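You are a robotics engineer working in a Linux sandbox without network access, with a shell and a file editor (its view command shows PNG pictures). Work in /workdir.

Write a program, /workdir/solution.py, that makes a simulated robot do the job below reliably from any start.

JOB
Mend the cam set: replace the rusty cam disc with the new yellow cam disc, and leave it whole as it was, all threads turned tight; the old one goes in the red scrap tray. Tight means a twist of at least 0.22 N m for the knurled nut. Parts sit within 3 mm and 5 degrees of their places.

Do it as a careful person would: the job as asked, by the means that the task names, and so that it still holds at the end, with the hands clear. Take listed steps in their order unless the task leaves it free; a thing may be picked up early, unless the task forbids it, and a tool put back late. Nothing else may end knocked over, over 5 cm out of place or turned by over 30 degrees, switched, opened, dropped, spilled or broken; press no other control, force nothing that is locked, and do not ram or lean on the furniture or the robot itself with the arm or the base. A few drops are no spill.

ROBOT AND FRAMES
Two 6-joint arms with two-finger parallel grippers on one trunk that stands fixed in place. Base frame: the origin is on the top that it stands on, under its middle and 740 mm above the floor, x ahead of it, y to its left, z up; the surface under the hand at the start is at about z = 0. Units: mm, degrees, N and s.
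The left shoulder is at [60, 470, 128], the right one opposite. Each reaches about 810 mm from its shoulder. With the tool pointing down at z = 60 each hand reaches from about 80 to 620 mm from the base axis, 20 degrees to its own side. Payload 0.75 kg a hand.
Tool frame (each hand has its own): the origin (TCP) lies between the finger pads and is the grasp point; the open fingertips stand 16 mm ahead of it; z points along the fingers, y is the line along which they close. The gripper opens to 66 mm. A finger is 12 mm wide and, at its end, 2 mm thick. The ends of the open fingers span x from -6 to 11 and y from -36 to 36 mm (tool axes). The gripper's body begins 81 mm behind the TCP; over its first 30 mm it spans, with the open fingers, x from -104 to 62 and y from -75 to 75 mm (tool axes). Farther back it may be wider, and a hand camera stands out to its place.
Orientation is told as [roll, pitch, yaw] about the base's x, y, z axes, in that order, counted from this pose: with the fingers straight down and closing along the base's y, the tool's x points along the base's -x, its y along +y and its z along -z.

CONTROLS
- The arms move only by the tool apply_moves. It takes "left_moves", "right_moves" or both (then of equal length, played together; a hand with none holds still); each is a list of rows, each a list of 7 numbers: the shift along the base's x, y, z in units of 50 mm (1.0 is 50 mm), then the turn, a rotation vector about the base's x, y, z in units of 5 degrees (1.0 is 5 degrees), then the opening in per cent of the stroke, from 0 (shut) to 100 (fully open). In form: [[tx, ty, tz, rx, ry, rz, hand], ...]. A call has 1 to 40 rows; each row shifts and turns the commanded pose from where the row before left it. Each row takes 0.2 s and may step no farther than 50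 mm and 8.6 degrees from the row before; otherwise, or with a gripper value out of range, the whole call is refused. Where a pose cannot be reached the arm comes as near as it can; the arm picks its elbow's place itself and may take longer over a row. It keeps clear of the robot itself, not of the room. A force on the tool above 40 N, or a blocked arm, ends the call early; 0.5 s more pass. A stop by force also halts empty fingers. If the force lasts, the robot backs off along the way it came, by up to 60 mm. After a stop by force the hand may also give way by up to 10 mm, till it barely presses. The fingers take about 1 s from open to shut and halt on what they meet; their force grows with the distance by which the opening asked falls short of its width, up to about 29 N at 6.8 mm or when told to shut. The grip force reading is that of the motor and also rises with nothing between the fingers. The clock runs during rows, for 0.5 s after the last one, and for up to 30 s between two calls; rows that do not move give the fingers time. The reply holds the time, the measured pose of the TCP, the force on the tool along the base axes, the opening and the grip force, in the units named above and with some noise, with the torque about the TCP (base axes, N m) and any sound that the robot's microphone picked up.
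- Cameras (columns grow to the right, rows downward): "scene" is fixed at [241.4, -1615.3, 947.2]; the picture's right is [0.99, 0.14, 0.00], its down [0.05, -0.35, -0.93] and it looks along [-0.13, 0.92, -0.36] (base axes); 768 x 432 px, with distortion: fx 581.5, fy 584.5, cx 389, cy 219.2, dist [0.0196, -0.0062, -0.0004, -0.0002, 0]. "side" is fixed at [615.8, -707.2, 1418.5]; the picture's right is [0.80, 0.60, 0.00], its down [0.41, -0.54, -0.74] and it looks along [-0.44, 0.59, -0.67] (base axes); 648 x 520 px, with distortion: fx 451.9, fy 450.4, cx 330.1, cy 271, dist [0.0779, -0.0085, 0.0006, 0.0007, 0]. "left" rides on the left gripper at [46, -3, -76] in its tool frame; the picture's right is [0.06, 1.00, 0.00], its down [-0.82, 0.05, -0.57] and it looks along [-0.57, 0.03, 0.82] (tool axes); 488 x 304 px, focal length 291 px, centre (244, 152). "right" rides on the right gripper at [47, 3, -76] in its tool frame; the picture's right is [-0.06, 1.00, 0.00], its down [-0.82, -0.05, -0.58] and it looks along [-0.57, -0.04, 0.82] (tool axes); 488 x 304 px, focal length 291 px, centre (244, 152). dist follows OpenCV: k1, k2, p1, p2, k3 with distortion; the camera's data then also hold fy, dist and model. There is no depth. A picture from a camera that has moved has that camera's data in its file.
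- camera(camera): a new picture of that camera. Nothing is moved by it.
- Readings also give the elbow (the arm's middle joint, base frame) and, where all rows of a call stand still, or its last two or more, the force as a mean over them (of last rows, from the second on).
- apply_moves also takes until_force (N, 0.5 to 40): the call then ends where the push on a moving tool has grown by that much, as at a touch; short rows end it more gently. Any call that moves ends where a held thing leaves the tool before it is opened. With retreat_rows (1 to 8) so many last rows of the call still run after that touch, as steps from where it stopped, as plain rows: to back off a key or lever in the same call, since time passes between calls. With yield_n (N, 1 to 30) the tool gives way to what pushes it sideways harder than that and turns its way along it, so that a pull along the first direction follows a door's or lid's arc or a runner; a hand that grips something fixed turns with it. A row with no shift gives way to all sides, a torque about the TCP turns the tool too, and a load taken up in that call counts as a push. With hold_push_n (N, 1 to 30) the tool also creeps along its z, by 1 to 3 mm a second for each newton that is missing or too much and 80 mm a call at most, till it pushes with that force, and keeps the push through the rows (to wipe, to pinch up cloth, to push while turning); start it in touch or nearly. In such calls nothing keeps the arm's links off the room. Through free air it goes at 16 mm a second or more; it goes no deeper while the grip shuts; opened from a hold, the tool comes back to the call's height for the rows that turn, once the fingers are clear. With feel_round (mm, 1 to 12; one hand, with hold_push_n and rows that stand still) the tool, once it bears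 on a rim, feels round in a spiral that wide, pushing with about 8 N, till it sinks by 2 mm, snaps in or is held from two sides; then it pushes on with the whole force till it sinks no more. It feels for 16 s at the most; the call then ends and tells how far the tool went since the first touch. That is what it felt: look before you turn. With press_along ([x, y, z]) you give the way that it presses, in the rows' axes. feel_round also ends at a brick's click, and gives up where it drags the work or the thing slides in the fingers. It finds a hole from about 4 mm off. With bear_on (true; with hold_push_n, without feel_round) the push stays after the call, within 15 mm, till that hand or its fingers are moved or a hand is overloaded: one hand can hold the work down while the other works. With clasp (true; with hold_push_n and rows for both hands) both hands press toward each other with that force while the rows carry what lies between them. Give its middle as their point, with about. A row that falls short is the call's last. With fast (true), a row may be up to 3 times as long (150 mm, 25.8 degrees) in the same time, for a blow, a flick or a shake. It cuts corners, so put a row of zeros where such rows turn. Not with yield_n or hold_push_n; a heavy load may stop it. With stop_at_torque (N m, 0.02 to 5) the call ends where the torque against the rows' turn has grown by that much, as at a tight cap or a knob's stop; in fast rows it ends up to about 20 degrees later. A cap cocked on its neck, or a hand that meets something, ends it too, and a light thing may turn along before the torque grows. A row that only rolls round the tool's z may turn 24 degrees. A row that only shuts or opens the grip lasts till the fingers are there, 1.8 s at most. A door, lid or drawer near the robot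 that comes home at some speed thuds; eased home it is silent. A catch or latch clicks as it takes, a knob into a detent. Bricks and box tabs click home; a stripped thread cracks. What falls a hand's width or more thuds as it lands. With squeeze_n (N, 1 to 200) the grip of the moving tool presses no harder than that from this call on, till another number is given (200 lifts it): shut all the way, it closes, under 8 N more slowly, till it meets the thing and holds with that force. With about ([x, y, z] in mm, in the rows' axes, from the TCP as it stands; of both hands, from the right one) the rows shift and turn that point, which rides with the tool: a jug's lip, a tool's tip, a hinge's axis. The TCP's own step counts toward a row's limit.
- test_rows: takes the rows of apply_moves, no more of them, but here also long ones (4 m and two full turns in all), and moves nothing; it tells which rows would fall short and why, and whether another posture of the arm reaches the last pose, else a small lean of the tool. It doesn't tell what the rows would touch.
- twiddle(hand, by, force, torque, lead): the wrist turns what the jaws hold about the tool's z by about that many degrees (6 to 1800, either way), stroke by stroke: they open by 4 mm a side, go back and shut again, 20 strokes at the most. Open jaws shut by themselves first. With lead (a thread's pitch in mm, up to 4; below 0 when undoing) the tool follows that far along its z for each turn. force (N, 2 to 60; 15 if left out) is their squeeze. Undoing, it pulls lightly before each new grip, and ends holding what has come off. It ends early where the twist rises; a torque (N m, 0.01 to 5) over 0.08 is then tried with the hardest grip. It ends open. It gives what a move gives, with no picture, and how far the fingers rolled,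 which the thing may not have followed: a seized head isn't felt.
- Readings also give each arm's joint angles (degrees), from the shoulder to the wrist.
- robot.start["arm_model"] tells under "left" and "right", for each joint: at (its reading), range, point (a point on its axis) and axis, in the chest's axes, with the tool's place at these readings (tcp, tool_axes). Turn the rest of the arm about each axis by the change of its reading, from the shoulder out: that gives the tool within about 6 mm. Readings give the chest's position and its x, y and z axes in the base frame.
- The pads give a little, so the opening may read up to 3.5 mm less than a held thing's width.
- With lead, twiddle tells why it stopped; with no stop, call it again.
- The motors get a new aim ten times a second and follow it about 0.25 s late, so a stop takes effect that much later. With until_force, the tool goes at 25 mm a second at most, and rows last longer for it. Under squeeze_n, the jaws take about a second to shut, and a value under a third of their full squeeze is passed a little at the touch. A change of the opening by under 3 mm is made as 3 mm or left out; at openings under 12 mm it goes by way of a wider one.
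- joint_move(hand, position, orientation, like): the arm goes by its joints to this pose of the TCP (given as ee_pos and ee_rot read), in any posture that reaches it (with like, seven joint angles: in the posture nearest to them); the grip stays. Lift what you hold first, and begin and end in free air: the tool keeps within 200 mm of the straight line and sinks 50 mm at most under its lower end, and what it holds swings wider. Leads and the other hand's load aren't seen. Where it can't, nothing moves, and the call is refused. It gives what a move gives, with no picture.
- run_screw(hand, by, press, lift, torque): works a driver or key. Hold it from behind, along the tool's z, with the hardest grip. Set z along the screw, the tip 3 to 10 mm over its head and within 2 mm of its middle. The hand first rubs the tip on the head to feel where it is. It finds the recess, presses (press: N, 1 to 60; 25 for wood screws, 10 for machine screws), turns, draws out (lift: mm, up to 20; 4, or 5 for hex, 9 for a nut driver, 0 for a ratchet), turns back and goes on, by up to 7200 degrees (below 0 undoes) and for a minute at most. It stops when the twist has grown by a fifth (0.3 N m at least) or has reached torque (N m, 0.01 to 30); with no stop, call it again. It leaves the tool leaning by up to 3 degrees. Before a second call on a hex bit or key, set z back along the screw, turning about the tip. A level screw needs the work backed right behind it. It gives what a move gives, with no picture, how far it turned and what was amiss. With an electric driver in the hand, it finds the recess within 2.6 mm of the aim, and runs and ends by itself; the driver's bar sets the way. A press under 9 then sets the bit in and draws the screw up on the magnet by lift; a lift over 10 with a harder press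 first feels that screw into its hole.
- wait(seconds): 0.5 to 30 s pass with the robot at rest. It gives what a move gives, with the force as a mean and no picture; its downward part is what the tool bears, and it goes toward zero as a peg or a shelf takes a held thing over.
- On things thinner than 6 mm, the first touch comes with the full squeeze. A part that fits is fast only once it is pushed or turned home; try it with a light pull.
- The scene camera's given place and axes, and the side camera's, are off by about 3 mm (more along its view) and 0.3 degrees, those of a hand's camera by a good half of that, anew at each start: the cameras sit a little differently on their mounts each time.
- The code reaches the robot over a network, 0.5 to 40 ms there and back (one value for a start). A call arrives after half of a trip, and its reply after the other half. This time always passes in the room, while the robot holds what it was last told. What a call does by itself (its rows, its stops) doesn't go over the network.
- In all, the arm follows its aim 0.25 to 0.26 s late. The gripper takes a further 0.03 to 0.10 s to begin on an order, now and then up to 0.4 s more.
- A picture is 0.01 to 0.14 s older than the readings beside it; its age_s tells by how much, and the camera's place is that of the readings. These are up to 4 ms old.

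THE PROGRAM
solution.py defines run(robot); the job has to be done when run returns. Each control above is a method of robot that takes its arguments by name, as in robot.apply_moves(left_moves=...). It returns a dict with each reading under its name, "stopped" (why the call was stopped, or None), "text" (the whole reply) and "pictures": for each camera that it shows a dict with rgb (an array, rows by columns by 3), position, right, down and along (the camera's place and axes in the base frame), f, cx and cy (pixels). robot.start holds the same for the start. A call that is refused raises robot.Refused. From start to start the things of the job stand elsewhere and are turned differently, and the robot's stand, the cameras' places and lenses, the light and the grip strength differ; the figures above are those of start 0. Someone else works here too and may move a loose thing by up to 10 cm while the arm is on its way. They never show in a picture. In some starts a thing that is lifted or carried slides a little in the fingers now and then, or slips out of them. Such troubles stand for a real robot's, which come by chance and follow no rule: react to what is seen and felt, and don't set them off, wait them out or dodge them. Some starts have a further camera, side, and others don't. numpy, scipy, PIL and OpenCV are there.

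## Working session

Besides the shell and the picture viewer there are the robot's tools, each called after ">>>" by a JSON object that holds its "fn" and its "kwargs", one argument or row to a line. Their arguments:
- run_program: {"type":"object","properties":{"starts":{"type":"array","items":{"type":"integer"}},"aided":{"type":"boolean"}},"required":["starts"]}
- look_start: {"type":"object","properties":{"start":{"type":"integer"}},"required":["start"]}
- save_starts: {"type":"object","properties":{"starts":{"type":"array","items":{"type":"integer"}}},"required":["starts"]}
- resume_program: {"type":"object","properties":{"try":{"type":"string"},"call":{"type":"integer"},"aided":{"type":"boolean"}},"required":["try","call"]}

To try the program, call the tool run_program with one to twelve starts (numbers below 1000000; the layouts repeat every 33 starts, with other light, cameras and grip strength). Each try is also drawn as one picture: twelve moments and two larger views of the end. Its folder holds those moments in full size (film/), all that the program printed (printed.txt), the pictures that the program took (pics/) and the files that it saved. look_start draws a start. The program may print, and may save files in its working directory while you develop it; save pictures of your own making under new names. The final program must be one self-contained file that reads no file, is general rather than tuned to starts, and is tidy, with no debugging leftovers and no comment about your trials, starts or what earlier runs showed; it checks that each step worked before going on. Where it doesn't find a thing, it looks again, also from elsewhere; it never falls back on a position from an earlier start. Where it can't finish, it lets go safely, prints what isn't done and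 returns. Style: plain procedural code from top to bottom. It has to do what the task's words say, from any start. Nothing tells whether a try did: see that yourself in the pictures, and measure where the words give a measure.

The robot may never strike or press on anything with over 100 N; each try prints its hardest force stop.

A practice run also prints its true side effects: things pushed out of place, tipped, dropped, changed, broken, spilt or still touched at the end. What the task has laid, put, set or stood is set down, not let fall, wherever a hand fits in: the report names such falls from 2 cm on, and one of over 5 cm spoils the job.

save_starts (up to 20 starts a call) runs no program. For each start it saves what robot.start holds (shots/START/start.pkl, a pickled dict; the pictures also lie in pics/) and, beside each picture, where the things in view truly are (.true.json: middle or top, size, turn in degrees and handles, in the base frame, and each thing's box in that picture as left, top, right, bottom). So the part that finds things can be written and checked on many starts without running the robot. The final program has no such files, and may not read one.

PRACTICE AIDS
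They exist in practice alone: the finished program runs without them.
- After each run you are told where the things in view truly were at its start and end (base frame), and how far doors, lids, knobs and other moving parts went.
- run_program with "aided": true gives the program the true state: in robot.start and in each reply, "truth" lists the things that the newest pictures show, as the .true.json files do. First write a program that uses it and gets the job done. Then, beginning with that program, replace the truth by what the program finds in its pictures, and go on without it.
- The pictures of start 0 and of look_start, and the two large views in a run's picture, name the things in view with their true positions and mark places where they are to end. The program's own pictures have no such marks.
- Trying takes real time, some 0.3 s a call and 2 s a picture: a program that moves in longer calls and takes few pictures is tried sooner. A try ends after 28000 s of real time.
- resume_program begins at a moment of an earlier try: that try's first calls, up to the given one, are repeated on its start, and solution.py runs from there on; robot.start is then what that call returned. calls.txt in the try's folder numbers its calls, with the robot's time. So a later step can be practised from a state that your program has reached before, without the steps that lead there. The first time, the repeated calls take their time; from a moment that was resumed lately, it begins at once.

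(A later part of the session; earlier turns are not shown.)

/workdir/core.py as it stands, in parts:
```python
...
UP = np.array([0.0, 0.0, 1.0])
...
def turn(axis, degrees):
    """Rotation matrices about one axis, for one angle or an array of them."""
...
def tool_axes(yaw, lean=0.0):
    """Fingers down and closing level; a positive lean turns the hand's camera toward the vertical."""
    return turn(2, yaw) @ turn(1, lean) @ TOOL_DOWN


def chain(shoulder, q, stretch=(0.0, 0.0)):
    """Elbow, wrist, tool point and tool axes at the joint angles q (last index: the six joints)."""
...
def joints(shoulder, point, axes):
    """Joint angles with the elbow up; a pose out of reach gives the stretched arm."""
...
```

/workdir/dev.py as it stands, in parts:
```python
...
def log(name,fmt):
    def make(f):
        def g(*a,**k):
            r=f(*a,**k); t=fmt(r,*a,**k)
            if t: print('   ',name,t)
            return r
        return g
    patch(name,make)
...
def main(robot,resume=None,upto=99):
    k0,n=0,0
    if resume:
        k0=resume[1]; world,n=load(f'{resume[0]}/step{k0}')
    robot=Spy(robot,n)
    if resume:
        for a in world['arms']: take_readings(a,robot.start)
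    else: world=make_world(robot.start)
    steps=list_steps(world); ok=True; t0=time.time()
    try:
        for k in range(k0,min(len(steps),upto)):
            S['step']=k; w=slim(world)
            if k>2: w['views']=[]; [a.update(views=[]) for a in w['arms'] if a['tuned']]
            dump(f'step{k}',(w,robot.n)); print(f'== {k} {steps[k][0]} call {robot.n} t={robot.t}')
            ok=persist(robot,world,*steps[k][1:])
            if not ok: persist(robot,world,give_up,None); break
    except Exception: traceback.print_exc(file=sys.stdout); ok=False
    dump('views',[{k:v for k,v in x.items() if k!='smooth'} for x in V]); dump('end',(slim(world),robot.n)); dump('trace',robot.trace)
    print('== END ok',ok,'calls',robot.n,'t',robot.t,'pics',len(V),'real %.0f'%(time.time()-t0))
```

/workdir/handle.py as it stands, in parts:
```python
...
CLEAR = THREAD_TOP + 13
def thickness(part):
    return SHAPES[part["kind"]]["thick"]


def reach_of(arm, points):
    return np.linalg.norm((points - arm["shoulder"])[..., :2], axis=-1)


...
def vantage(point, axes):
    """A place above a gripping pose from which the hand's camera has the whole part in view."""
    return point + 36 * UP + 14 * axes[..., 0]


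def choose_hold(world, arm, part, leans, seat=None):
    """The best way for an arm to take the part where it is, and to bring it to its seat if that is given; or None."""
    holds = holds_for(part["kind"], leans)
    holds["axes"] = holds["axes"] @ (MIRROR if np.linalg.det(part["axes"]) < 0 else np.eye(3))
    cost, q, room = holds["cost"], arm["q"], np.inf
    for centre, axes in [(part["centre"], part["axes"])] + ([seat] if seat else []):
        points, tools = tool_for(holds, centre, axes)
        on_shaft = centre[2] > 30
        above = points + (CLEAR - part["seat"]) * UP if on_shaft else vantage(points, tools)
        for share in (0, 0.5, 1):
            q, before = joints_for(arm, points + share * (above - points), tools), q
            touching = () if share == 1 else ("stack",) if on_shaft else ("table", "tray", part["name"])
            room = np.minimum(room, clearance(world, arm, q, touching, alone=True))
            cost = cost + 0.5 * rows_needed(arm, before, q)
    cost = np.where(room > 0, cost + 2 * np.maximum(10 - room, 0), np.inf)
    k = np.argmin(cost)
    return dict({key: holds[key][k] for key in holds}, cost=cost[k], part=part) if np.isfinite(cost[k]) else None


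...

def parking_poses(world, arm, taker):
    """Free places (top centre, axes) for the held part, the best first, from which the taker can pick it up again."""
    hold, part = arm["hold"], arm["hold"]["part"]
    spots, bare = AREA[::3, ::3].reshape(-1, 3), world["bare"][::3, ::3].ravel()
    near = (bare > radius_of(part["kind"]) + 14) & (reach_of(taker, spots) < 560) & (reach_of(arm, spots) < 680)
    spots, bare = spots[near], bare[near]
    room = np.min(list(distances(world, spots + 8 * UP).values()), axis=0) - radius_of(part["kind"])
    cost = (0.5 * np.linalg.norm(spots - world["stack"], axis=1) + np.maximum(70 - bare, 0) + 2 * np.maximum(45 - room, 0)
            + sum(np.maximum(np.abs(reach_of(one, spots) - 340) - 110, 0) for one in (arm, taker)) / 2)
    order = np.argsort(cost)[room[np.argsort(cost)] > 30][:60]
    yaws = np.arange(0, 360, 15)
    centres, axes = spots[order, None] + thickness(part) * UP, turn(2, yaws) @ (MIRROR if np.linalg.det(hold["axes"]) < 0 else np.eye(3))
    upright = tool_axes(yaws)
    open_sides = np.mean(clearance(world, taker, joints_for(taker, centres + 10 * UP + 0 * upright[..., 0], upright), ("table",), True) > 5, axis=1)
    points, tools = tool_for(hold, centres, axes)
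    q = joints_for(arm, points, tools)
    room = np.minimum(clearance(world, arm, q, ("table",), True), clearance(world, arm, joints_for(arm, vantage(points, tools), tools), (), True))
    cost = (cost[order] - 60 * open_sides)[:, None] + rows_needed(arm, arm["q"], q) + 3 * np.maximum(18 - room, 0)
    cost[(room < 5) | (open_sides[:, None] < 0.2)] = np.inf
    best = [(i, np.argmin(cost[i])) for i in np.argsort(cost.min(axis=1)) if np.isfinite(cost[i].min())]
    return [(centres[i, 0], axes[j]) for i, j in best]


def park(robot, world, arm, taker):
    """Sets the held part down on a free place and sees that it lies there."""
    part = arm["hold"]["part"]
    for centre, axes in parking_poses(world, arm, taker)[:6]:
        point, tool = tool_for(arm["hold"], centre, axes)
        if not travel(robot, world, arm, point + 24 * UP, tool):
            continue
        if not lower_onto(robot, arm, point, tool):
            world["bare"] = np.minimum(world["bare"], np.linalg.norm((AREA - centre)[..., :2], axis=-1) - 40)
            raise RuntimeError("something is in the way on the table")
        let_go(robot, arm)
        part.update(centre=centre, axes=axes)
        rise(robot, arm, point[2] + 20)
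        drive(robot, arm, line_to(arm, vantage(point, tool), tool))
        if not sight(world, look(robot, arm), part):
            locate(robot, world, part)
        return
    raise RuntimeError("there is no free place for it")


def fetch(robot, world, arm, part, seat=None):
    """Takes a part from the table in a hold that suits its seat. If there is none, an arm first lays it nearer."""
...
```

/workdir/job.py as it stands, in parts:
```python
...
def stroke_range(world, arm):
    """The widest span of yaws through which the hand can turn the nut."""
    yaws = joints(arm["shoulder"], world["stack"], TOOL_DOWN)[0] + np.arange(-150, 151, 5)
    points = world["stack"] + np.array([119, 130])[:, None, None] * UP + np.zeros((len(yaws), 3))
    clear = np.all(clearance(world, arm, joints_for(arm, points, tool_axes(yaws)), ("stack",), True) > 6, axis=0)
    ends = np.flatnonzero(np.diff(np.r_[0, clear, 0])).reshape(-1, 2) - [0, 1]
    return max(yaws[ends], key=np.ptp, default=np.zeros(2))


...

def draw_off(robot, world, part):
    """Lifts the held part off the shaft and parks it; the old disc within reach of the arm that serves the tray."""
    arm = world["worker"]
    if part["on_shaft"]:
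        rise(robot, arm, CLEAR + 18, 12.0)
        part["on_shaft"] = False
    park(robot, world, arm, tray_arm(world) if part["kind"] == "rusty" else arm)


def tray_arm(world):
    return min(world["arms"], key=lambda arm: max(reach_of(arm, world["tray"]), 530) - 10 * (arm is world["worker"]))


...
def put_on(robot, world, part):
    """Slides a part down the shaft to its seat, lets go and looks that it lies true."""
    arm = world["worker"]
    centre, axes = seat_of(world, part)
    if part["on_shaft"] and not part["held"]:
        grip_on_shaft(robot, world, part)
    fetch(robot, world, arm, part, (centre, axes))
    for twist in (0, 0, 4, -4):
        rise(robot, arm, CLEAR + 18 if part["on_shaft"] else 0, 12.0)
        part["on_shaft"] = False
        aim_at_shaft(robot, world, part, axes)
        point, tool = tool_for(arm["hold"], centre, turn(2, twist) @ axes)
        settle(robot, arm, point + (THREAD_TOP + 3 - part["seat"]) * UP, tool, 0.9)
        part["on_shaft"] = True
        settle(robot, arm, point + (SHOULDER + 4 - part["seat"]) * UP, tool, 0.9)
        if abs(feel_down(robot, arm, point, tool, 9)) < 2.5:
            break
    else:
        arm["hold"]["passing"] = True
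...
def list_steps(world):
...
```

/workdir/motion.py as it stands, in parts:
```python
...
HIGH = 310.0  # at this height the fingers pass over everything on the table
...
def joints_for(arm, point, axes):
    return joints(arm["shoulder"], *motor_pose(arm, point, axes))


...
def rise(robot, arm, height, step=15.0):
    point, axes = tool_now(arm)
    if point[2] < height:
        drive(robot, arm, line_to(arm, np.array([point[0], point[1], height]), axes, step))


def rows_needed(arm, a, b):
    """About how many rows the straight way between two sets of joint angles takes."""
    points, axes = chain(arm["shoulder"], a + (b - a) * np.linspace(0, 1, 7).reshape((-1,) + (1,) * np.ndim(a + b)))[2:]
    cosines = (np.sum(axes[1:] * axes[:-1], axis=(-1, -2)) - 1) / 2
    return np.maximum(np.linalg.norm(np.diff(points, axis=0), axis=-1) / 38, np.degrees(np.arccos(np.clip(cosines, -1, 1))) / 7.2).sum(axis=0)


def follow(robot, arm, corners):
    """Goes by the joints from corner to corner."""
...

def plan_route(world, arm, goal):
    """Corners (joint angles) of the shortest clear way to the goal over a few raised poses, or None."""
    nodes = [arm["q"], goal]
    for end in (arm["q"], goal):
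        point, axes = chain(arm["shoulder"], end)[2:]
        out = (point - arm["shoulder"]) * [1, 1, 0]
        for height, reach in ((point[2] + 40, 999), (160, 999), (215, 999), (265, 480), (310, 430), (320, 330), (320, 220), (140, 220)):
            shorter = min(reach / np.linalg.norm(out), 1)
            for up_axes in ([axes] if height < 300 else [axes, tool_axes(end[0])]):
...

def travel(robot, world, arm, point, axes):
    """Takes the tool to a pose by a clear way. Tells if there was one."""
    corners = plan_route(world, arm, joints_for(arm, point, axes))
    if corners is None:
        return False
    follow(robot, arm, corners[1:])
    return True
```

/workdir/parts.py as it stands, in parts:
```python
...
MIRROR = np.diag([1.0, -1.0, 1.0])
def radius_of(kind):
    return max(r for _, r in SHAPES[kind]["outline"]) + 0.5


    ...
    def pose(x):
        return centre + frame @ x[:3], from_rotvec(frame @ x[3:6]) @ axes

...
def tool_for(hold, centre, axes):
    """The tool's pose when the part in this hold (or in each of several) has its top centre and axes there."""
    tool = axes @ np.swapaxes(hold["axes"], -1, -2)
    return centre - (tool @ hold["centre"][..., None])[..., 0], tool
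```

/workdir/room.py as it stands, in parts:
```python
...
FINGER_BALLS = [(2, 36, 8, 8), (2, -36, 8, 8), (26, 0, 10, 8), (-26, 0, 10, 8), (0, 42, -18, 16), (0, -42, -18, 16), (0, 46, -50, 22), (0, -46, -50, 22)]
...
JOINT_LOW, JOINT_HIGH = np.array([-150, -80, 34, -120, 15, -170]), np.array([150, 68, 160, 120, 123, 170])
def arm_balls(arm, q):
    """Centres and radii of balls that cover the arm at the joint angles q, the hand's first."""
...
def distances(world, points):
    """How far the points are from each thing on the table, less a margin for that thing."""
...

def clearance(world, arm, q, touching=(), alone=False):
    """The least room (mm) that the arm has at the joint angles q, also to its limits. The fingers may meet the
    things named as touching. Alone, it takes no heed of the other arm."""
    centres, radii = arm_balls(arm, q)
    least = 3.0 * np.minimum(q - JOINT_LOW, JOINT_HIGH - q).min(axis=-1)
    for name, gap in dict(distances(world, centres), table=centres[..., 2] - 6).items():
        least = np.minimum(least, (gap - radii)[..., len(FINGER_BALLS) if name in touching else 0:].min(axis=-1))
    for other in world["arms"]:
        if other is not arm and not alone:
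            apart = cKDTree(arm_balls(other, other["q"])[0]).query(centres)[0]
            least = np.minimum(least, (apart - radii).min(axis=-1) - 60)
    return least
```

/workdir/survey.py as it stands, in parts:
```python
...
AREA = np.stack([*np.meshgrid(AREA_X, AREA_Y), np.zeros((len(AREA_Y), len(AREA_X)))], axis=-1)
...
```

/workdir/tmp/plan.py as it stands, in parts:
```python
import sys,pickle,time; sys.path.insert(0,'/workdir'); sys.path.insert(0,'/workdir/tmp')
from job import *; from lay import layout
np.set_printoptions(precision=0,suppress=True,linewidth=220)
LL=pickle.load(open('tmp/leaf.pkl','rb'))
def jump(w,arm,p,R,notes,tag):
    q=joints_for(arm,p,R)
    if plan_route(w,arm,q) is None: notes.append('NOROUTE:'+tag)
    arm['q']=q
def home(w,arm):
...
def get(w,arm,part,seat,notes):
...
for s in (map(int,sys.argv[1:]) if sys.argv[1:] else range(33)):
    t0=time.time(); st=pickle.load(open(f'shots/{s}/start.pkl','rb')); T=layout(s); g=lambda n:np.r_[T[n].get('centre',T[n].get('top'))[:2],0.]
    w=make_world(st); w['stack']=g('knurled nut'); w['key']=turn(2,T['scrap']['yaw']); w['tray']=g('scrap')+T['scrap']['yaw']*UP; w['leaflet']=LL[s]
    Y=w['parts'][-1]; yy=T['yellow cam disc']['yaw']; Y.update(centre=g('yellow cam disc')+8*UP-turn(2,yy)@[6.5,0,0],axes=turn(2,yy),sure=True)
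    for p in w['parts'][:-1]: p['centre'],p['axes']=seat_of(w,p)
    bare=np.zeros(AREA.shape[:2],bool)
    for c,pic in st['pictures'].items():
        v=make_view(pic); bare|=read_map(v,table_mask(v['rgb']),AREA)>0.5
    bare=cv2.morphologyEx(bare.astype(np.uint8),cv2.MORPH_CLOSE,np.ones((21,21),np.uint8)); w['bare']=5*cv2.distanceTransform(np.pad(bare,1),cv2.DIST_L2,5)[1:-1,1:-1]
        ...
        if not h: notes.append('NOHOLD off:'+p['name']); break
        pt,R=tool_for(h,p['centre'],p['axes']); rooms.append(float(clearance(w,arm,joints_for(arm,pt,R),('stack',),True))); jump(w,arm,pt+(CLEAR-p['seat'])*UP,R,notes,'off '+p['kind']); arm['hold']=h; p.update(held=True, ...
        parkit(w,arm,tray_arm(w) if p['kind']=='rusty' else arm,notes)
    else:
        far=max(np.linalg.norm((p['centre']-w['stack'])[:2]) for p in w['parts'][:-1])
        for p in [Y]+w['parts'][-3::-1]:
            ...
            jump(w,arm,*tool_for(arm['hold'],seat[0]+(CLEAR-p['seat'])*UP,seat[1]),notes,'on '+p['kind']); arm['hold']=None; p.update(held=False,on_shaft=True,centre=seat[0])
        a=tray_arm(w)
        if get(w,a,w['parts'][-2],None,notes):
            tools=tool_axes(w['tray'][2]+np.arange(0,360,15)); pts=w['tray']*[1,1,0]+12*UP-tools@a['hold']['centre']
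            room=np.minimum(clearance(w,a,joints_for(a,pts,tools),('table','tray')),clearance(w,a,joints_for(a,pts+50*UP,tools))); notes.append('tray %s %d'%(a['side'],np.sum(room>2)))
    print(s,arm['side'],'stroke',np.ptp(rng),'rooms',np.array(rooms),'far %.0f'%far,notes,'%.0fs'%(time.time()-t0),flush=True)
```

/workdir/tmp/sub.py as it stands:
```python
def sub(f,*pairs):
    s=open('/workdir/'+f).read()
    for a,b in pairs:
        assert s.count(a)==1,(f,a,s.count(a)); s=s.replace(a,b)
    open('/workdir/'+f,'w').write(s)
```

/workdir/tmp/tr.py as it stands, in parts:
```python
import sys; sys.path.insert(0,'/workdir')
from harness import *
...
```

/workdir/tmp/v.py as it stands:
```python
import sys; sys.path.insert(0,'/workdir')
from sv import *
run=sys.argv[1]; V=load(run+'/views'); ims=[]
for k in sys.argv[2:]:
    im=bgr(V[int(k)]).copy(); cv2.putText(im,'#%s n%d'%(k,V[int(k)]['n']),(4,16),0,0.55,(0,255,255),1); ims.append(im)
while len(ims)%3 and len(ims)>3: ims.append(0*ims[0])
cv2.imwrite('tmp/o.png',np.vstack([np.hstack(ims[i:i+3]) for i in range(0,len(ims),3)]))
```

```bash
cd /workdir && cat > tmp/top.py <<'E'
import sys; sys.path.insert(0,'/workdir')
from job import *
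def top(w,label='',marks=()):
    im=np.clip(w['bare']*2,0,120).astype(np.uint8); im=cv2.cvtColor(im+60*(w['bare']>0).astype(np.uint8),cv2.COLOR_GRAY2BGR); im=cv2.resize(im,None,fx=2,fy=2,interpolation=0)
    px=lambda p:tuple(np.round((np.array(p[:2])-[AREA_X[0],AREA_Y[0]])/2.5).astype(int))
    def box(pose,hx,y0,y1,col):
        c=np.array([(-hx,y0,0),(hx,y0,0),(hx,y1,0),(-hx,y1,0)])@turn(2,pose[2]).T+pose*[1,1,0]; cv2.polylines(im,[np.array([px(p) for p in c])],True,col,1)
    box(w['leaflet'],210,-97,97,(255,255,255)); box(w['leaflet'],210,53,53,(255,255,255)); box(w['tray'],75,-60,60,(0,0,255))
    cv2.circle(im,px(w['stack']),20,(0,255,0),2); cv2.circle(im,px([0,0]),19,(255,0,0),2)
    for a in w['arms']: cv2.circle(im,px(a['shoulder']),40,(255,200,0),2 if a is w['worker'] else 1); cv2.circle(im,px(a['shoulder']),int(560/2.5),(120,90,0),1)
    for p in list(w['parts'])+list(marks): cv2.circle(im,px(p['centre']),int(radius_of(p['kind'])/2.5),{'yellow':(0,255,255),'rusty':(0,100,200)}.get(p['kind'],(255,0,255)),2)
    im=np.ascontiguousarray(im[::-1][30:-30,60:]); cv2.putText(im,label,(5,20),0,0.7,(0,255,255),2); return im
E
python - <<'E'
import sys; sys.path.insert(0,'/workdir/tmp')
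from sub import sub
sub('tmp/plan.py',("        far=max(","        IM.append(top(w,str(s))); far=max("),("LL=pickle","from top import top\nIM=[]\nLL=pickle"))
open('/workdir/tmp/plan.py','a').write("IM=IM[:8]\nwhile len(IM)%4: IM.append(0*IM[0])\ncv2.imwrite('tmp/o.png',np.vstack([np.hstack(IM[i:i+4]) for i in range(0,len(IM),4)]))\n")
E
python tmp/plan.py 5 10 12 20 25 26 28 30 >/dev/null
```

```text
(no output)
```

View /workdir/tmp/o.png

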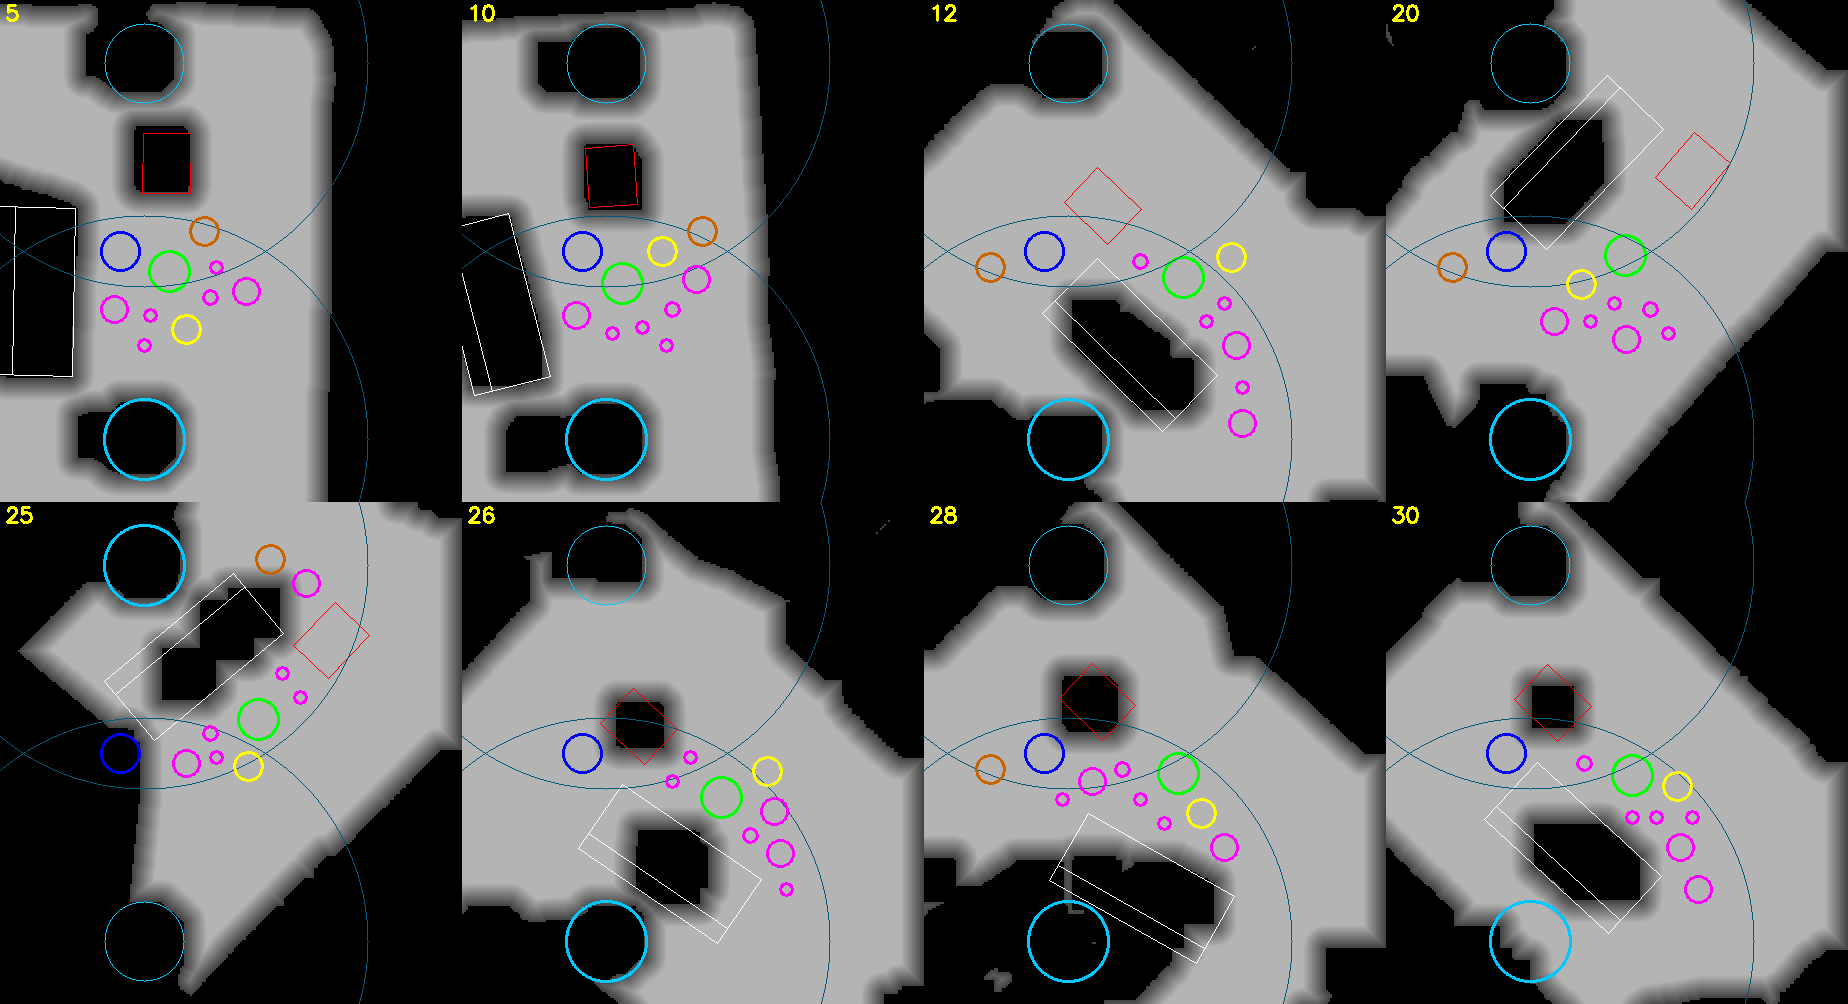

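```bash
cd /workdir && python - <<'E'
import sys; sys.path.insert(0,'/workdir/tmp')
from sub import sub
s=open('/workdir/room.py').read()
old=s[s.index('def clearance'):]
new='''def room_round(world, arm, q, touching=(), alone=False):
    """The least room (mm) round the arm at the joint angles q. The fingers may meet the things named as touching.
    Alone, it takes no heed of the other arm."""
    centres, radii = arm_balls(arm, q)
    gaps = dict(distances(world, centres), table=centres[..., 2] - 6)
    for other in world["arms"]:
        if other is not arm and not alone:
            gaps["other arm"] = cKDTree(arm_balls(other, other["q"])[0]).query(centres)[0] - 60
    return np.min([(gap - radii)[..., len(FINGER_BALLS) if name in touching else 0:].min(axis=-1) for name, gap in gaps.items()], axis=0)


def clearance(world, arm, q, touching=()):
    """How far a pose is from touching anything or from a joint's limit, once the other arm has made way."""
    return np.minimum(room_round(world, arm, q, touching, True), 3.0 * np.minimum(q - JOINT_LOW, JOINT_HIGH - q).min(axis=-1))
'''
open('/workdir/room.py','w').write(s.replace(old,new))
s=open('/workdir/motion.py').read()
old=s[s.index('def plan_route'):s.index('def travel')]
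new='''def waypoints(world, arm, goal, spare):
    """Joint angles of clear poses above both ends of a way, and of some spare ones scattered round it."""
    ends, poses = np.array([arm["q"], goal]), []
    for q, point, axes in zip(ends, *chain(arm["shoulder"], ends)[2:]):
        out = (point - arm["shoulder"]) * [1, 1, 0]
        for height, reach in ((point[2] + 40, 999), (160, 999), (215, 999), (265, 480), (HIGH, 430), (HIGH, 330), (HIGH, 220), (140, 220)):
            place = arm["shoulder"] * [1, 1, 0] + min(reach / np.linalg.norm(out), 1) * out + max(height, point[2]) * UP
            poses += [joints(arm["shoulder"], place, upper) for upper in ([axes] if height < HIGH else [axes, tool_axes(q[0])])]
    dice = np.random.default_rng(spare)
    scattered = ends[0] + dice.uniform(-0.3, 1.3, (8 * spare, 6)) * (ends[1] - ends[0]) + dice.normal(0, [15, 15, 20, 8, 20, 30], (8 * spare, 6))
    poses, scattered = (np.array(qs)[clearance(world, arm, np.array(qs)) > least] for qs, least in ((poses, 6), (scattered, 15)))
    return np.vstack([ends, poses, scattered[chain(arm["shoulder"], scattered)[3][:, 2, 2] < -0.6][:spare]])


def plan_route(world, arm, goal, spare, margin):
    """Corners (joint angles) of the shortest way to the goal that keeps the margin clear, or None."""
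    nodes = waypoints(world, arm, goal, spare)
    room = room_round(world, arm, nodes)
    cost, checked = rows_needed(arm, nodes[:, None], nodes[None]) + 1.0, set()
    while True:
        before = dijkstra(cost, indices=0, return_predecessors=True)[1]
        if before[1] < 0:
            return None
        route = [1]
        while route[0] != 0:
            route.insert(0, before[route[0]])
        legs = [leg for leg in zip(route, route[1:]) if leg not in checked]
        if not legs:
            return nodes[route[1:]]
        for a, b in legs:
            t = np.linspace(0, 1, int(3 * cost[a, b]) + 3)
            wanted = np.minimum(margin, np.minimum(room[a] + 4 * t * cost[a, b], room[b] + 4 * (1 - t) * cost[a, b]) - 3)
            if np.all(room_round(world, arm, nodes[a] + t[:, None] * (nodes[b] - nodes[a])) >= wanted):
                checked.add((a, b))
            else:
                cost[a, b] = cost[b, a] = 0


'''
s=s.replace(old,new)
old=s[s.index('def travel'):]
new='''def travel(robot, world, arm, point, axes):
    """Takes the tool to a pose by a clear way. Tells if there was one."""
    for spare, margin in ((1, 14), (50, 14), (110, 7)):
        corners = plan_route(world, arm, joints_for(arm, point, axes), spare, margin)
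        if corners is not None:
            follow(robot, arm, corners)
            return True
    return False
'''
open('/workdir/motion.py','w').write(s.replace(old,new))
s=open('/workdir/handle.py').read()
old=s[s.index('def parking_poses'):s.index('def park(')]
new='''def parking_poses(world, arm, taker):
    """Free places (top centre, axes) for the held part, the best first, from which the taker can pick it up again."""
    hold, part = arm["hold"], arm["hold"]["part"]
    spots, bare = AREA[::3, ::3].reshape(-1, 3), world["bare"][::3, ::3].ravel() - radius_of(part["kind"])
    room = np.min(list(distances(world, spots + 8 * UP).values()), axis=0) - radius_of(part["kind"])
    cost = (0.5 * np.linalg.norm(spots - world["stack"], axis=1) + np.maximum(40 - bare, 0) + 2.5 * np.maximum(40 - room, 0)
            + sum(np.maximum(np.abs(reach_of(one, spots) - 340) - 110, 0) for one in (arm, taker)) / 2)
    free = (bare > 12) & (room > 14) & (reach_of(taker, spots) < 620) & (reach_of(arm, spots) < 560 + 200 * np.linalg.norm(hold["axes"][2, :2]))
    order = np.flatnonzero(free)[np.argsort(cost[free])[:120]]
    yaws = np.arange(0, 360, 15)
    centres, axes = spots[order, None] + thickness(part) * UP, turn(2, yaws) @ (MIRROR if np.linalg.det(hold["axes"]) < 0 else np.eye(3))
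    ways = tool_axes(np.tile(yaws[::2], 2), np.repeat([0, -24], 12))
    access = np.mean(clearance(world, taker, joints_for(taker, spots[order, None] + 18 * UP + np.zeros((24, 3)), ways), ("table",)) > 5, axis=1)
    points, tools = tool_for(hold, centres, axes)
    q = joints_for(arm, points, tools)
    room = np.minimum(clearance(world, arm, q, ("table",)), clearance(world, arm, joints_for(arm, vantage(points, tools), tools)))
    cost = (cost[order] - 90 * access)[:, None] + rows_needed(arm, arm["q"], q) + 3 * np.maximum(18 - room, 0)
    cost[(room < 5) | (access[:, None] < 0.12)] = np.inf
    return [(centres[i, 0], axes[np.argmin(cost[i])]) for i in np.argsort(cost.min(axis=1)) if np.isfinite(cost[i].min())]


'''
open('/workdir/handle.py','w').write(s.replace(old,new))
sub('handle.py',('clearance(world, arm, q, touching, alone=True)','clearance(world, arm, q, touching)'))
sub('job.py',('("stack",), True) > 6','("stack",)) > 6'),
('''def draw_off(robot, world, part):
    """Lifts the held part off the shaft and parks it; the old disc within reach of the arm that serves the tray."""
    arm = world["worker"]
    if part["on_shaft"]:
        rise(robot, arm, CLEAR + 18, 12.0)
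        part["on_shaft"] = False
    park(robot, world, arm, tray_arm(world) if part["kind"] == "rusty" else arm)
''','''def lift_clear(robot, arm, part):
    if part["on_shaft"]:
        rise(robot, arm, CLEAR + 18, 12.0)
        part["on_shaft"] = False
'''),
('''        draw_off(robot, world, part)
''','''        lift_clear(robot, world["worker"], part)
        park(robot, world, world["worker"], world["worker"])
'''),
('''        rise(robot, arm, CLEAR + 18 if part["on_shaft"] else 0, 12.0)
        part["on_shaft"] = False
''','''        lift_clear(robot, arm, part)
'''))
sub('tmp/plan.py',("    if plan_route(w,arm,q) is None: notes.append('NOROUTE:'+tag)\n","""    t0=time.time()
    for k,(sp,m) in enumerate(((1,14),(50,14),(110,7),(0,0))):
        if k==3: notes.append('NOROUTE:'+tag); break
        r=plan_route(w,arm,q,sp,m)
        if r is not None: break
    if k==2 or time.time()-t0>3: notes.append('%s L%d %.0fs'%(tag,k,time.time()-t0))
"""),("('stack',),True)","('stack',))"),("tray_arm(w) if p['kind']=='rusty' else arm","arm"),("IM.append(top(w,str(s))); far","far"),("        a=tray_arm(w)\n","        a=tray_arm(w); r0=dict(w['parts'][-2])\n"),
("    print(s,arm","    IM.append(top(w,str(s),[r0])); print(s,arm"),("'rooms',np.array(rooms)","'room %.0f'%min(rooms)"))
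E
python tmp/plan.py
```

```text
0 right stroke 300.0 room 23 far 192 ['relay rusty by left lean 12', 'tray left 23'] 4s
1 right stroke 300.0 room 23 far 215 ['relay rusty by right lean 0', 'tray left 23'] 4s
2 right stroke 300.0 room 15 far 224 ['relay rusty by right lean 0', 'tray left 23'] 4s
3 right stroke 300.0 room 23 far 220 ['relay rusty by right lean 0', 'tray left 23'] 4s
4 right stroke 300.0 room 23 far 240 ['relay rusty by right lean 0', 'tray left 23'] 4s
5 right stroke 300.0 room 22 far 222 ['relay rusty by right lean 0', 'tray left 23'] 3s
6 right stroke 300.0 room 23 far 210 ['relay rusty by left lean 12', 'tray left 23'] 3s
7 right stroke 300.0 room 23 far 259 ['relay rusty by right lean 0', 'tray left 23'] 3s
8 right stroke 300.0 room 23 far 236 ['tray right 22'] 3s
9 right stroke 300.0 room 23 far 211 ['tray left 22'] 3s
10 right stroke 300.0 room 23 far 273 ['relay rusty by right lean 0', 'tray left 23'] 4s
11 right stroke 300.0 room 23 far 212 ['relay rusty by right lean 0', 'tray left 23'] 4s
12 right stroke 300.0 room 22 far 416 ['relay yellow by left lean 12', 'relay rusty by right lean 0', 'tray left 23'] 4s
13 right stroke 300.0 room 23 far 248 ['relay rusty by right lean 0', 'tray left 22'] 4s
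14 right stroke 300.0 room 8 far 232 ['relay rusty by right lean 0', 'tray left 22'] 4s
15 right stroke 300.0 room 23 far 228 ['relay rusty by left lean 12', 'tray left 22'] 4s
16 right stroke 300.0 room 15 far 236 ['relay rusty by left lean 12', 'tray left 23'] 4s
17 right stroke 300.0 room 23 far 262 ['tray left 23'] 3s
18 right stroke 300.0 room 23 far 199 ['tray left 22'] 3s
19 right stroke 300.0 room 23 far 241 ['relay rusty by right lean 0', 'tray left 22'] 4s
20 right stroke 300.0 room 23 far 290 ['relay rusty by right lean 0', 'tray left 22'] 4s
21 right stroke 300.0 room 23 far 239 ['relay rusty by right lean 0', 'tray left 23'] 4s
22 right stroke 300.0 room 23 far 212 ['relay rusty by right lean 0', 'tray left 22'] 4s
23 right stroke 300.0 room 9 far 285 ['tray right 22'] 3s
24 right stroke 300.0 room 23 far 243 ['relay rusty by right lean 0', 'tray left 23'] 3s
25 left stroke 300.0 room 23 far 435 ['relay yellow by left lean 12', 'tray left 22'] 8s
26 right stroke 300.0 room 23 far 409 ['relay yellow by right lean 12', 'relay rusty by right lean 0', 'tray left 22'] 4s
27 left stroke 300.0 room 22 far 270 ['relay rusty by left lean 0', 'tray right 22'] 4s
28 right stroke 300.0 room 14 far 349 ['relay rusty by left lean 12', 'tray left 23'] 4s
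29 right stroke 300.0 room 22 far 311 ['relay yellow by left lean 0', 'relay rusty by right lean 0', 'tray left 21'] 4s
30 right stroke 300.0 room 22 far 362 ['relay rusty by right lean 0', 'tray left 22'] 3s
31 right stroke 300.0 room 14 far 248 ['relay rusty by left lean 12', 'tray left 23'] 4s
32 right stroke 300.0 room 23 far 236 ['relay rusty by right lean 0', 'tray left 23'] 3s
```

```bash
cd /workdir && cat > solution.py <<'E'
import sys; sys.path.insert(0,'/workdir')
from dev import main
def run(robot): main(robot)
E
python - <<'E'
import sys; sys.path.insert(0,'/workdir/tmp')
from sub import sub
sub('dev.py',("    steps=list_steps(world); ok=True; t0=time.time()\n","    steps=list_steps(world); ok=True; t0=time.time(); out=sys.stdout; sys.stdout=open('log.txt','w',buffering=1)\n"),
("    print('== END ok',ok,","""    sys.stdout.close(); sys.stdout=out; print(''.join(l for l in open('log.txt') if not l.startswith(('   ','==')))[-900:],end='')
    print('== END ok',ok,"""))
E
```

```text
(no output)
```

>>> {"fn": "run_program", "kwargs": {
  "starts": [12,27,14,8]
}}

```text
start 12: the program ran to its end; ended at 324 s after 238 calls; force stops 0; side effects: none; picture: runs/019_start12/film.png
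truly, at the start (base frame, mm): blue cam disc middle [348.0, -73.0, 34.0], turned 136.0 degrees; yellow cam disc middle [461.0, -14.0, 4.0], turned 160.0 degrees; green cam disc middle [348.0, -65.0, 70.0], turned 136.0 degrees; red cam disc middle [349.0, -60.0, 88.0], turned 136.0 degrees; thrust collar middle [348.0, -65.0, 96.0], turned 136.0 degrees; knurled nut middle [348.0, -65.0, 107.0], turned 136.0 degrees; rusty cam disc middle [344.0, -60.0, 52.0], turned 136.0 degrees; scrap top [146.0, 114.0, 4.0], turned 136.0 degrees; leaflet middle [223.0, -229.0, 133.0], turned 136.0 degrees; red scrap tray middle [146.0, 114.0, 15.0], turned 136.0 degrees
truly, at the end (base frame, mm): blue cam disc middle [348.0, -73.0, 34.0], turned 136.0 degrees; cam spacer middle [348.0, -65.0, 43.0], turned 136.0 degrees; yellow cam disc middle [461.0, -14.0, 4.0], turned 160.0 degrees; green cam disc middle [519.0, -322.0, 4.0], turned 117.0 degrees; cam spacer middle [463.0, -156.0, 5.0], turned 149.0 degrees; red cam disc middle [235.0, -13.0, 4.0], turned 165.0 degrees; thrust collar middle [447.0, -223.0, 4.0], turned 136.0 degrees; knurled nut middle [395.0, -159.0, 7.0], turned -6.0 degrees; rusty cam disc middle [-108.0, -64.0, 4.0], turned 136.0 degrees; scrap top [146.0, 114.0, 4.0], turned 136.0 degrees; leaflet middle [223.0, -229.0, 133.0], turned 136.0 degrees; red scrap tray middle [146.0, 114.0, 15.0], turned 136.0 degrees
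red cam disc: the hand is held back
upper spacer: the fingers did not find it on the shaft
rusty cam disc: the hand is held back
yellow cam disc: no hand can get at it
yellow cam disc: no hand can get at it
yellow cam disc: no hand can get at it
yellow cam disc: no hand can get at it
yellow cam disc: no hand can get at it
yellow cam disc: no hand can get at it
yellow cam disc: no hand can get at it
== END ok False calls 238 t 324.3 pics 27 real 595

start 27: the program ran to its end; ended at 604 s after 479 calls; force stops 0; side effects: none; picture: runs/019_start27/film.png
truly, at the start (base frame, mm): blue cam disc middle [326.0, 78.0, 34.0], turned -94.0 degrees; yellow cam disc middle [470.0, 64.0, 4.0], turned 108.0 degrees; green cam disc middle [320.0, 73.0, 70.0], turned -94.0 degrees; red cam disc middle [316.0, 70.0, 88.0], turned -94.0 degrees; thrust collar middle [320.0, 73.0, 96.0], turned -94.0 degrees; knurled nut middle [320.0, 73.0, 107.0], turned -94.0 degrees; rusty cam disc middle [319.0, 66.0, 52.0], turned -94.0 degrees; scrap top [310.0, -197.0, 4.0], turned -94.0 degrees; red scrap tray middle [310.0, -197.0, 15.0], turned -94.0 degrees; leaflet middle [684.0, 49.0, 133.0], turned -94.0 degrees
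truly, at the end (base frame, mm): blue cam disc middle [326.0, 78.0, 34.0], turned -94.0 degrees; yellow cam disc middle [319.0, 67.0, 52.0], turned -94.0 degrees; green cam disc middle [320.0, 73.0, 70.0], turned -94.0 degrees; red cam disc middle [315.0, 71.0, 88.0], turned -95.0 degrees; thrust collar middle [320.0, 73.0, 96.0], turned -93.0 degrees; knurled nut middle [320.0, 73.0, 107.0], turned 98.0 degrees; rusty cam disc middle [302.0, -198.0, 8.0], turned 164.0 degrees; scrap top [310.0, -197.0, 4.0], turned -94.0 degrees; red scrap tray middle [310.0, -197.0, 15.0], turned -94.0 degrees; leaflet middle [684.0, 49.0, 133.0], turned -94.0 degrees
rusty cam disc: stopped in row 7 (left hand): the held thing left the tool; the commanded pose is now the measured one
yellow cam disc: the hand is held back
== END ok True calls 479 t 604.2 pics 51 real 987

start 14: the program ran to its end; ended at 621 s after 492 calls; force stops 0; side effects: none; picture: runs/019_start14/film.png
truly, at the start (base frame, mm): blue cam disc middle [103.0, -40.0, 34.0], turned 93.0 degrees; yellow cam disc middle [14.0, -116.0, 4.0], turned -154.0 degrees; green cam disc middle [108.0, -34.0, 70.0], turned 93.0 degrees; red cam disc middle [112.0, -31.0, 88.0], turned 93.0 degrees; thrust collar middle [108.0, -34.0, 96.0], turned 93.0 degrees; knurled nut middle [108.0, -34.0, 107.0], turned 93.0 degrees; rusty cam disc middle [107.0, -28.0, 52.0], turned 93.0 degrees; scrap top [83.0, 235.0, 4.0], turned 93.0 degrees; red scrap tray middle [83.0, 235.0, 15.0], turned 93.0 degrees
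truly, at the end (base frame, mm): blue cam disc middle [103.0, -40.0, 34.0], turned 93.0 degrees; yellow cam disc middle [107.0, -28.0, 52.0], turned 93.0 degrees; green cam disc middle [108.0, -35.0, 70.0], turned 93.0 degrees; red cam disc middle [112.0, -31.0, 88.0], turned 94.0 degrees; thrust collar middle [108.0, -34.0, 96.0], turned 92.0 degrees; knurled nut middle [108.0, -34.0, 107.0], turned -116.0 degrees; rusty cam disc middle [73.0, 227.0, 8.0], turned -174.0 degrees; scrap top [83.0, 235.0, 4.0], turned 93.0 degrees; red scrap tray middle [83.0, 235.0, 15.0], turned 93.0 degrees
knurled nut: it does not sit on the thread
rusty cam disc: the hand is held back
rusty cam disc: stopped in row 6 (left hand): the held thing left the tool; the commanded pose is now the measured one
rusty cam disc: the hand is held back
== END ok True calls 492 t 621.0 pics 55 real 1021

start 8: the program ran to its end; ended at 290 s after 214 calls; force stops 0; side effects: none; picture: runs/019_start8/film.png
truly, at the start (base frame, mm): blue cam disc middle [192.0, -157.0, 34.0], turned -45.0 degrees; cam spacer middle [191.0, -165.0, 43.0], turned -45.0 degrees; yellow cam disc middle [265.0, -26.0, 4.0], turned -166.0 degrees; green cam disc middle [191.0, -165.0, 70.0], turned -45.0 degrees; cam spacer middle [191.0, -165.0, 79.0], turned -45.0 degrees; red cam disc middle [191.0, -170.0, 88.0], turned -45.0 degrees; thrust collar middle [191.0, -165.0, 96.0], turned -46.0 degrees; knurled nut middle [191.0, -165.0, 107.0], turned -45.0 degrees; rusty cam disc middle [196.0, -170.0, 52.0], turned -45.0 degrees; scrap top [388.0, -351.0, 4.0], turned -45.0 degrees; red scrap tray middle [388.0, -351.0, 15.0], turned -45.0 degrees
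truly, at the end (base frame, mm): blue cam disc middle [192.0, -157.0, 34.0], turned -45.0 degrees; cam spacer middle [191.0, -165.0, 43.0], turned -46.0 degrees; yellow cam disc middle [196.0, -170.0, 52.0], turned -44.0 degrees; cam spacer middle [165.0, -349.0, 5.0], turned -45.0 degrees; green cam disc middle [79.0, -234.0, 4.0], turned -74.0 degrees; cam spacer middle [289.0, -236.0, 5.0], turned -33.0 degrees; red cam disc middle [318.0, -146.0, 4.0], turned -15.0 degrees; thrust collar middle [48.0, -143.0, 4.0], turned -14.0 degrees; knurled nut middle [136.0, -53.0, 7.0], turned -87.0 degrees; rusty cam disc middle [-37.0, -131.0, 4.0], turned -16.0 degrees; scrap top [388.0, -351.0, 4.0], turned -45.0 degrees; red scrap tray middle [388.0, -351.0, 15.0], turned -45.0 degrees
upper spacer: stopped in row 2 (right hand): the held thing left the tool; the commanded pose is now the measured one
lower spacer: the fingers missed it
lower spacer: no hand can get at it
lower spacer: no hand can get at it
lower spacer: no hand can get at it
lower spacer: no hand can get at it
lower spacer: no hand can get at it
lower spacer: no hand can get at it
== END ok False calls 214 t 289.9 pics 29 real 477
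```

```bash
cd /workdir && grep -v "learn_from\|turn_about" runs/019_start12/log.txt | cut -c1-140 | head -70; echo ------; grep -v "learn_from\|turn_about" runs/019_start8/log.txt | cut -c1-140 | sed -n '22,75p'
```

```text
== 0 find the things call 0 t=0
    size_up S=[345. -65.] L=[ 213.67 -232.67  135.66] T=[135. 110. 138.] Y=[450. -15.]
    size_up S=[350. -55.] L=[ 224.61 -227.17  135.24] T=[150. 115. 138.] Y=[455.  -5.]
== 1 measure the cam set call 19 t=22.1
    match_shape #12 nut 0.75 [332. -61. 114.] yaw 0
    fit_part nut [332.97 -60.04 111.86] yaw 0.0 q=0.85
    match_shape #12 red 0.44 [332.97 -60.04  92.  ] yaw 140
    fit_part red [332.53 -60.19  91.51] yaw 137.3 q=0.86
    size_up S=[332.97 -60.04] L=[ 212.01 -231.64  135.36] T=[140. 110. 138.] Y=[445. -10.]
== 2 unscrew the nut call 29 t=39.2
    feel_down f=5 h=3.6 xy=[-0.06  1.11]
    feel_down f=9 h=3.3 xy=[2.43 3.78]
    spot_part #13 nut r14 d=[-5.39  6.45  0.  ] yaw=0.0 tilt=0.0 q=0.80
    park right at [ 403.31 -162.73]
== 3 take off the thrust collar call 79 t=125.6
    shut_on True w=38.8 op=36.3 d=[ 1.48 -0.68  1.35]
    feel_down f=5 h=1.9 xy=[1.5  2.01]
    spot_part #14 collar r14 d=[1.8  2.98 0.01] yaw=-0.0 tilt=0.0 q=0.90
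    park right at [ 449.15 -221.72]
== 4 take off the red cam disc call 98 t=145.4
red cam disc: the hand is held back
    shut_on True w=49.7 op=48.3 d=[1.67 0.64 1.56]
    feel_down f=5 h=0.9 xy=[-2.05 -3.17]
    spot_part #15 red r14 d=[-1.52 -4.92 -0.02] yaw=-0.2 tilt=0.0 q=1.00
    park right at [236.04 -17.25]
== 5 take off the upper spacer call 118 t=171.1
    shut_on False w=32.4 op=-1.0 d=[-1.55 -0.23  0.81]
upper spacer: the fingers did not find it on the shaft
    shut_on False w=32.4 op=-1.0 d=[ 0.4  -0.13 -1.33]
    shut_on True w=32.4 op=30.4 d=[0.06 0.28 1.19]
    feel_down f=5 h=2.2 xy=[-0.46 -3.72]
    spot_part #16 spacer r14 d=[ 1.28 -4.66  0.01] yaw=-0.0 tilt=0.0 q=0.94
    park right at [ 462.61 -156.19]
== 6 take off the green cam disc call 153 t=210.3
    shut_on True w=43.8 op=42.8 d=[ 0.51  0.73 -0.76]
    feel_down f=5 h=3.7 xy=[-1.7  -3.84]
    feel_down f=9 h=3.6 xy=[-2.53 -4.07]
    spot_part #17 green r14 d=[-0.27 -5.12  0.03] yaw=-3.8 tilt=0.0 q=0.86
    park right at [ 519.53 -324.  ]
== 7 take off the lower spacer call 172 t=232.2
    shut_on True w=32.4 op=30.4 d=[ 1.86 -0.95  1.02]
    feel_down f=5 h=2.8 xy=[1.14 0.19]
    feel_down f=9 h=3.1 xy=[6.28 0.92]
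    spot_part #18 spacer r14 d=[5.89 1.26 0.  ] yaw=0.0 tilt=0.0 q=0.94
    park right at [ 501.13 -407.22]
== 8 take off the rusty cam disc call 190 t=254.7
rusty cam disc: the hand is held back
    shut_on True w=51.7 op=50.4 d=[-0.27  1.02 -0.17]
    feel_down f=5 h=-1.4 xy=[0.73 2.66]
    spot_part #19 rusty r14 d=[ 0.69  1.56 -0.01] yaw=-0.2 tilt=0.0 q=0.96
    park right at [-136.87  -52.29]
== 9 put on the yellow cam disc call 215 t=289.1
    match_shape #20 yellow 0.87 [451.  -11.5   8. ] yaw 165
    spot_part #21 yellow r29 d=[4.99 2.52 0.03] yaw=159.5 tilt=0.0 q=0.93
    spot_part #26 yellow r14 d=[17.6  -6.29 -0.01] yaw=2.2 tilt=0.0 q=0.81
yellow cam disc: no hand can get at it
yellow cam disc: no hand can get at it
yellow cam disc: no hand can get at it
yellow cam disc: no hand can get at it
yellow cam disc: no hand can get at it
yellow cam disc: no hand can get at it
yellow cam disc: no hand can get at it
------
    spot_part #14 red r14 d=[-1.25 -0.86 -0.03] yaw=-0.1 tilt=0.0 q=0.84
    park right at [ 316.5  -157.44]
== 5 take off the upper spacer call 105 t=155.4
    shut_on True w=32.4 op=30.6 d=[ 0.03  0.2  -1.21]
   [113 t=166.2 apply_moves] ['stopped in row 2 (right hand): the held thing left the tool; the commanded pose is now the measured one'] 
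upper spacer: stopped in row 2 (right hand): the held thing left the tool; the commanded pose is now the measured one
    match_shape #15 spacer 0.75 [ 285.99 -239.62   10.  ] yaw 0
    spot_part #16 spacer r29 d=[ 0.   -0.47 -0.01] yaw=0.0 tilt=0.0 q=0.87
== 6 take off the green cam disc call 120 t=173.6
    shut_on True w=43.8 op=43.0 d=[ 0.04 -0.32 -0.27]
    feel_down f=5 h=-0.8 xy=[0.63 0.67]
    spot_part #17 green r14 d=[ 0.31  0.35 -0.01] yaw=-0.1 tilt=0.0 q=0.98
    park right at [  78.09 -242.31]
== 7 take off the lower spacer call 135 t=191.1
    shut_on True w=32.4 op=30.4 d=[ 0.08 -0.26 -1.31]
    feel_down f=5 h=-1.9 xy=[-0.51 -0.56]
    spot_part #18 spacer r14 d=[-0.75 -1.15  0.  ] yaw=-0.0 tilt=0.0 q=0.91
    park right at [ 189.8  -288.14]
== 8 take off the rusty cam disc call 147 t=205.7
    shut_on True w=51.7 op=50.1 d=[ 0.61 -0.99 -0.63]
    feel_down f=5 h=-0.6 xy=[0.13 0.46]
    spot_part #19 rusty r14 d=[-0.38  0.31  0.01] yaw=-1.4 tilt=0.0 q=0.99
    park right at [ -24.41 -134.18]
== 9 put on the yellow cam disc call 159 t=222.1
    match_shape #20 yellow 0.89 [274. -28.   8.] yaw -165
    spot_part #21 yellow r29 d=[-3.81  0.35 -0.03] yaw=-165.7 tilt=0.0 q=0.62
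    spot_part #22 yellow r14 d=[-1.18  0.65 -0.03] yaw=-1.5 tilt=0.0 q=0.64
    shut_on True w=51.7 op=50.1 d=[0.65 0.9  1.23]
    spot_part #23 yellow r10 d=[-1.43  0.06 -6.64] yaw=1.9 tilt=4.3 q=0.98
    feel_down f=9 h=-2.1 xy=[-1.04 -0.15]
    fit_part yellow [ 188.17 -165.34   55.72] yaw -45.2 q=0.96
== 10 put on the lower spacer call 193 t=259.1
    spot_part #25 spacer r14 d=[-0.03 -3.21 -0.  ] yaw=0.0 tilt=0.0 q=0.92
    shut_on False w=32.4 op=-1.0 d=[-6.23 -7.7  -1.69]
lower spacer: the fingers missed it
    spot_part #26 spacer r14 None
    spot_part #26 spacer r29 None
    match_shape #27 spacer 0.79 [ 159.72 -350.36   10.  ] yaw 0
    spot_part #28 spacer r29 d=[ 0.49 -0.54 -0.01] yaw=0.0 tilt=0.0 q=0.89
lower spacer: no hand can get at it
lower spacer: no hand can get at it
lower spacer: no hand can get at it
lower spacer: no hand can get at it
lower spacer: no hand can get at it
lower spacer: no hand can get at it
```

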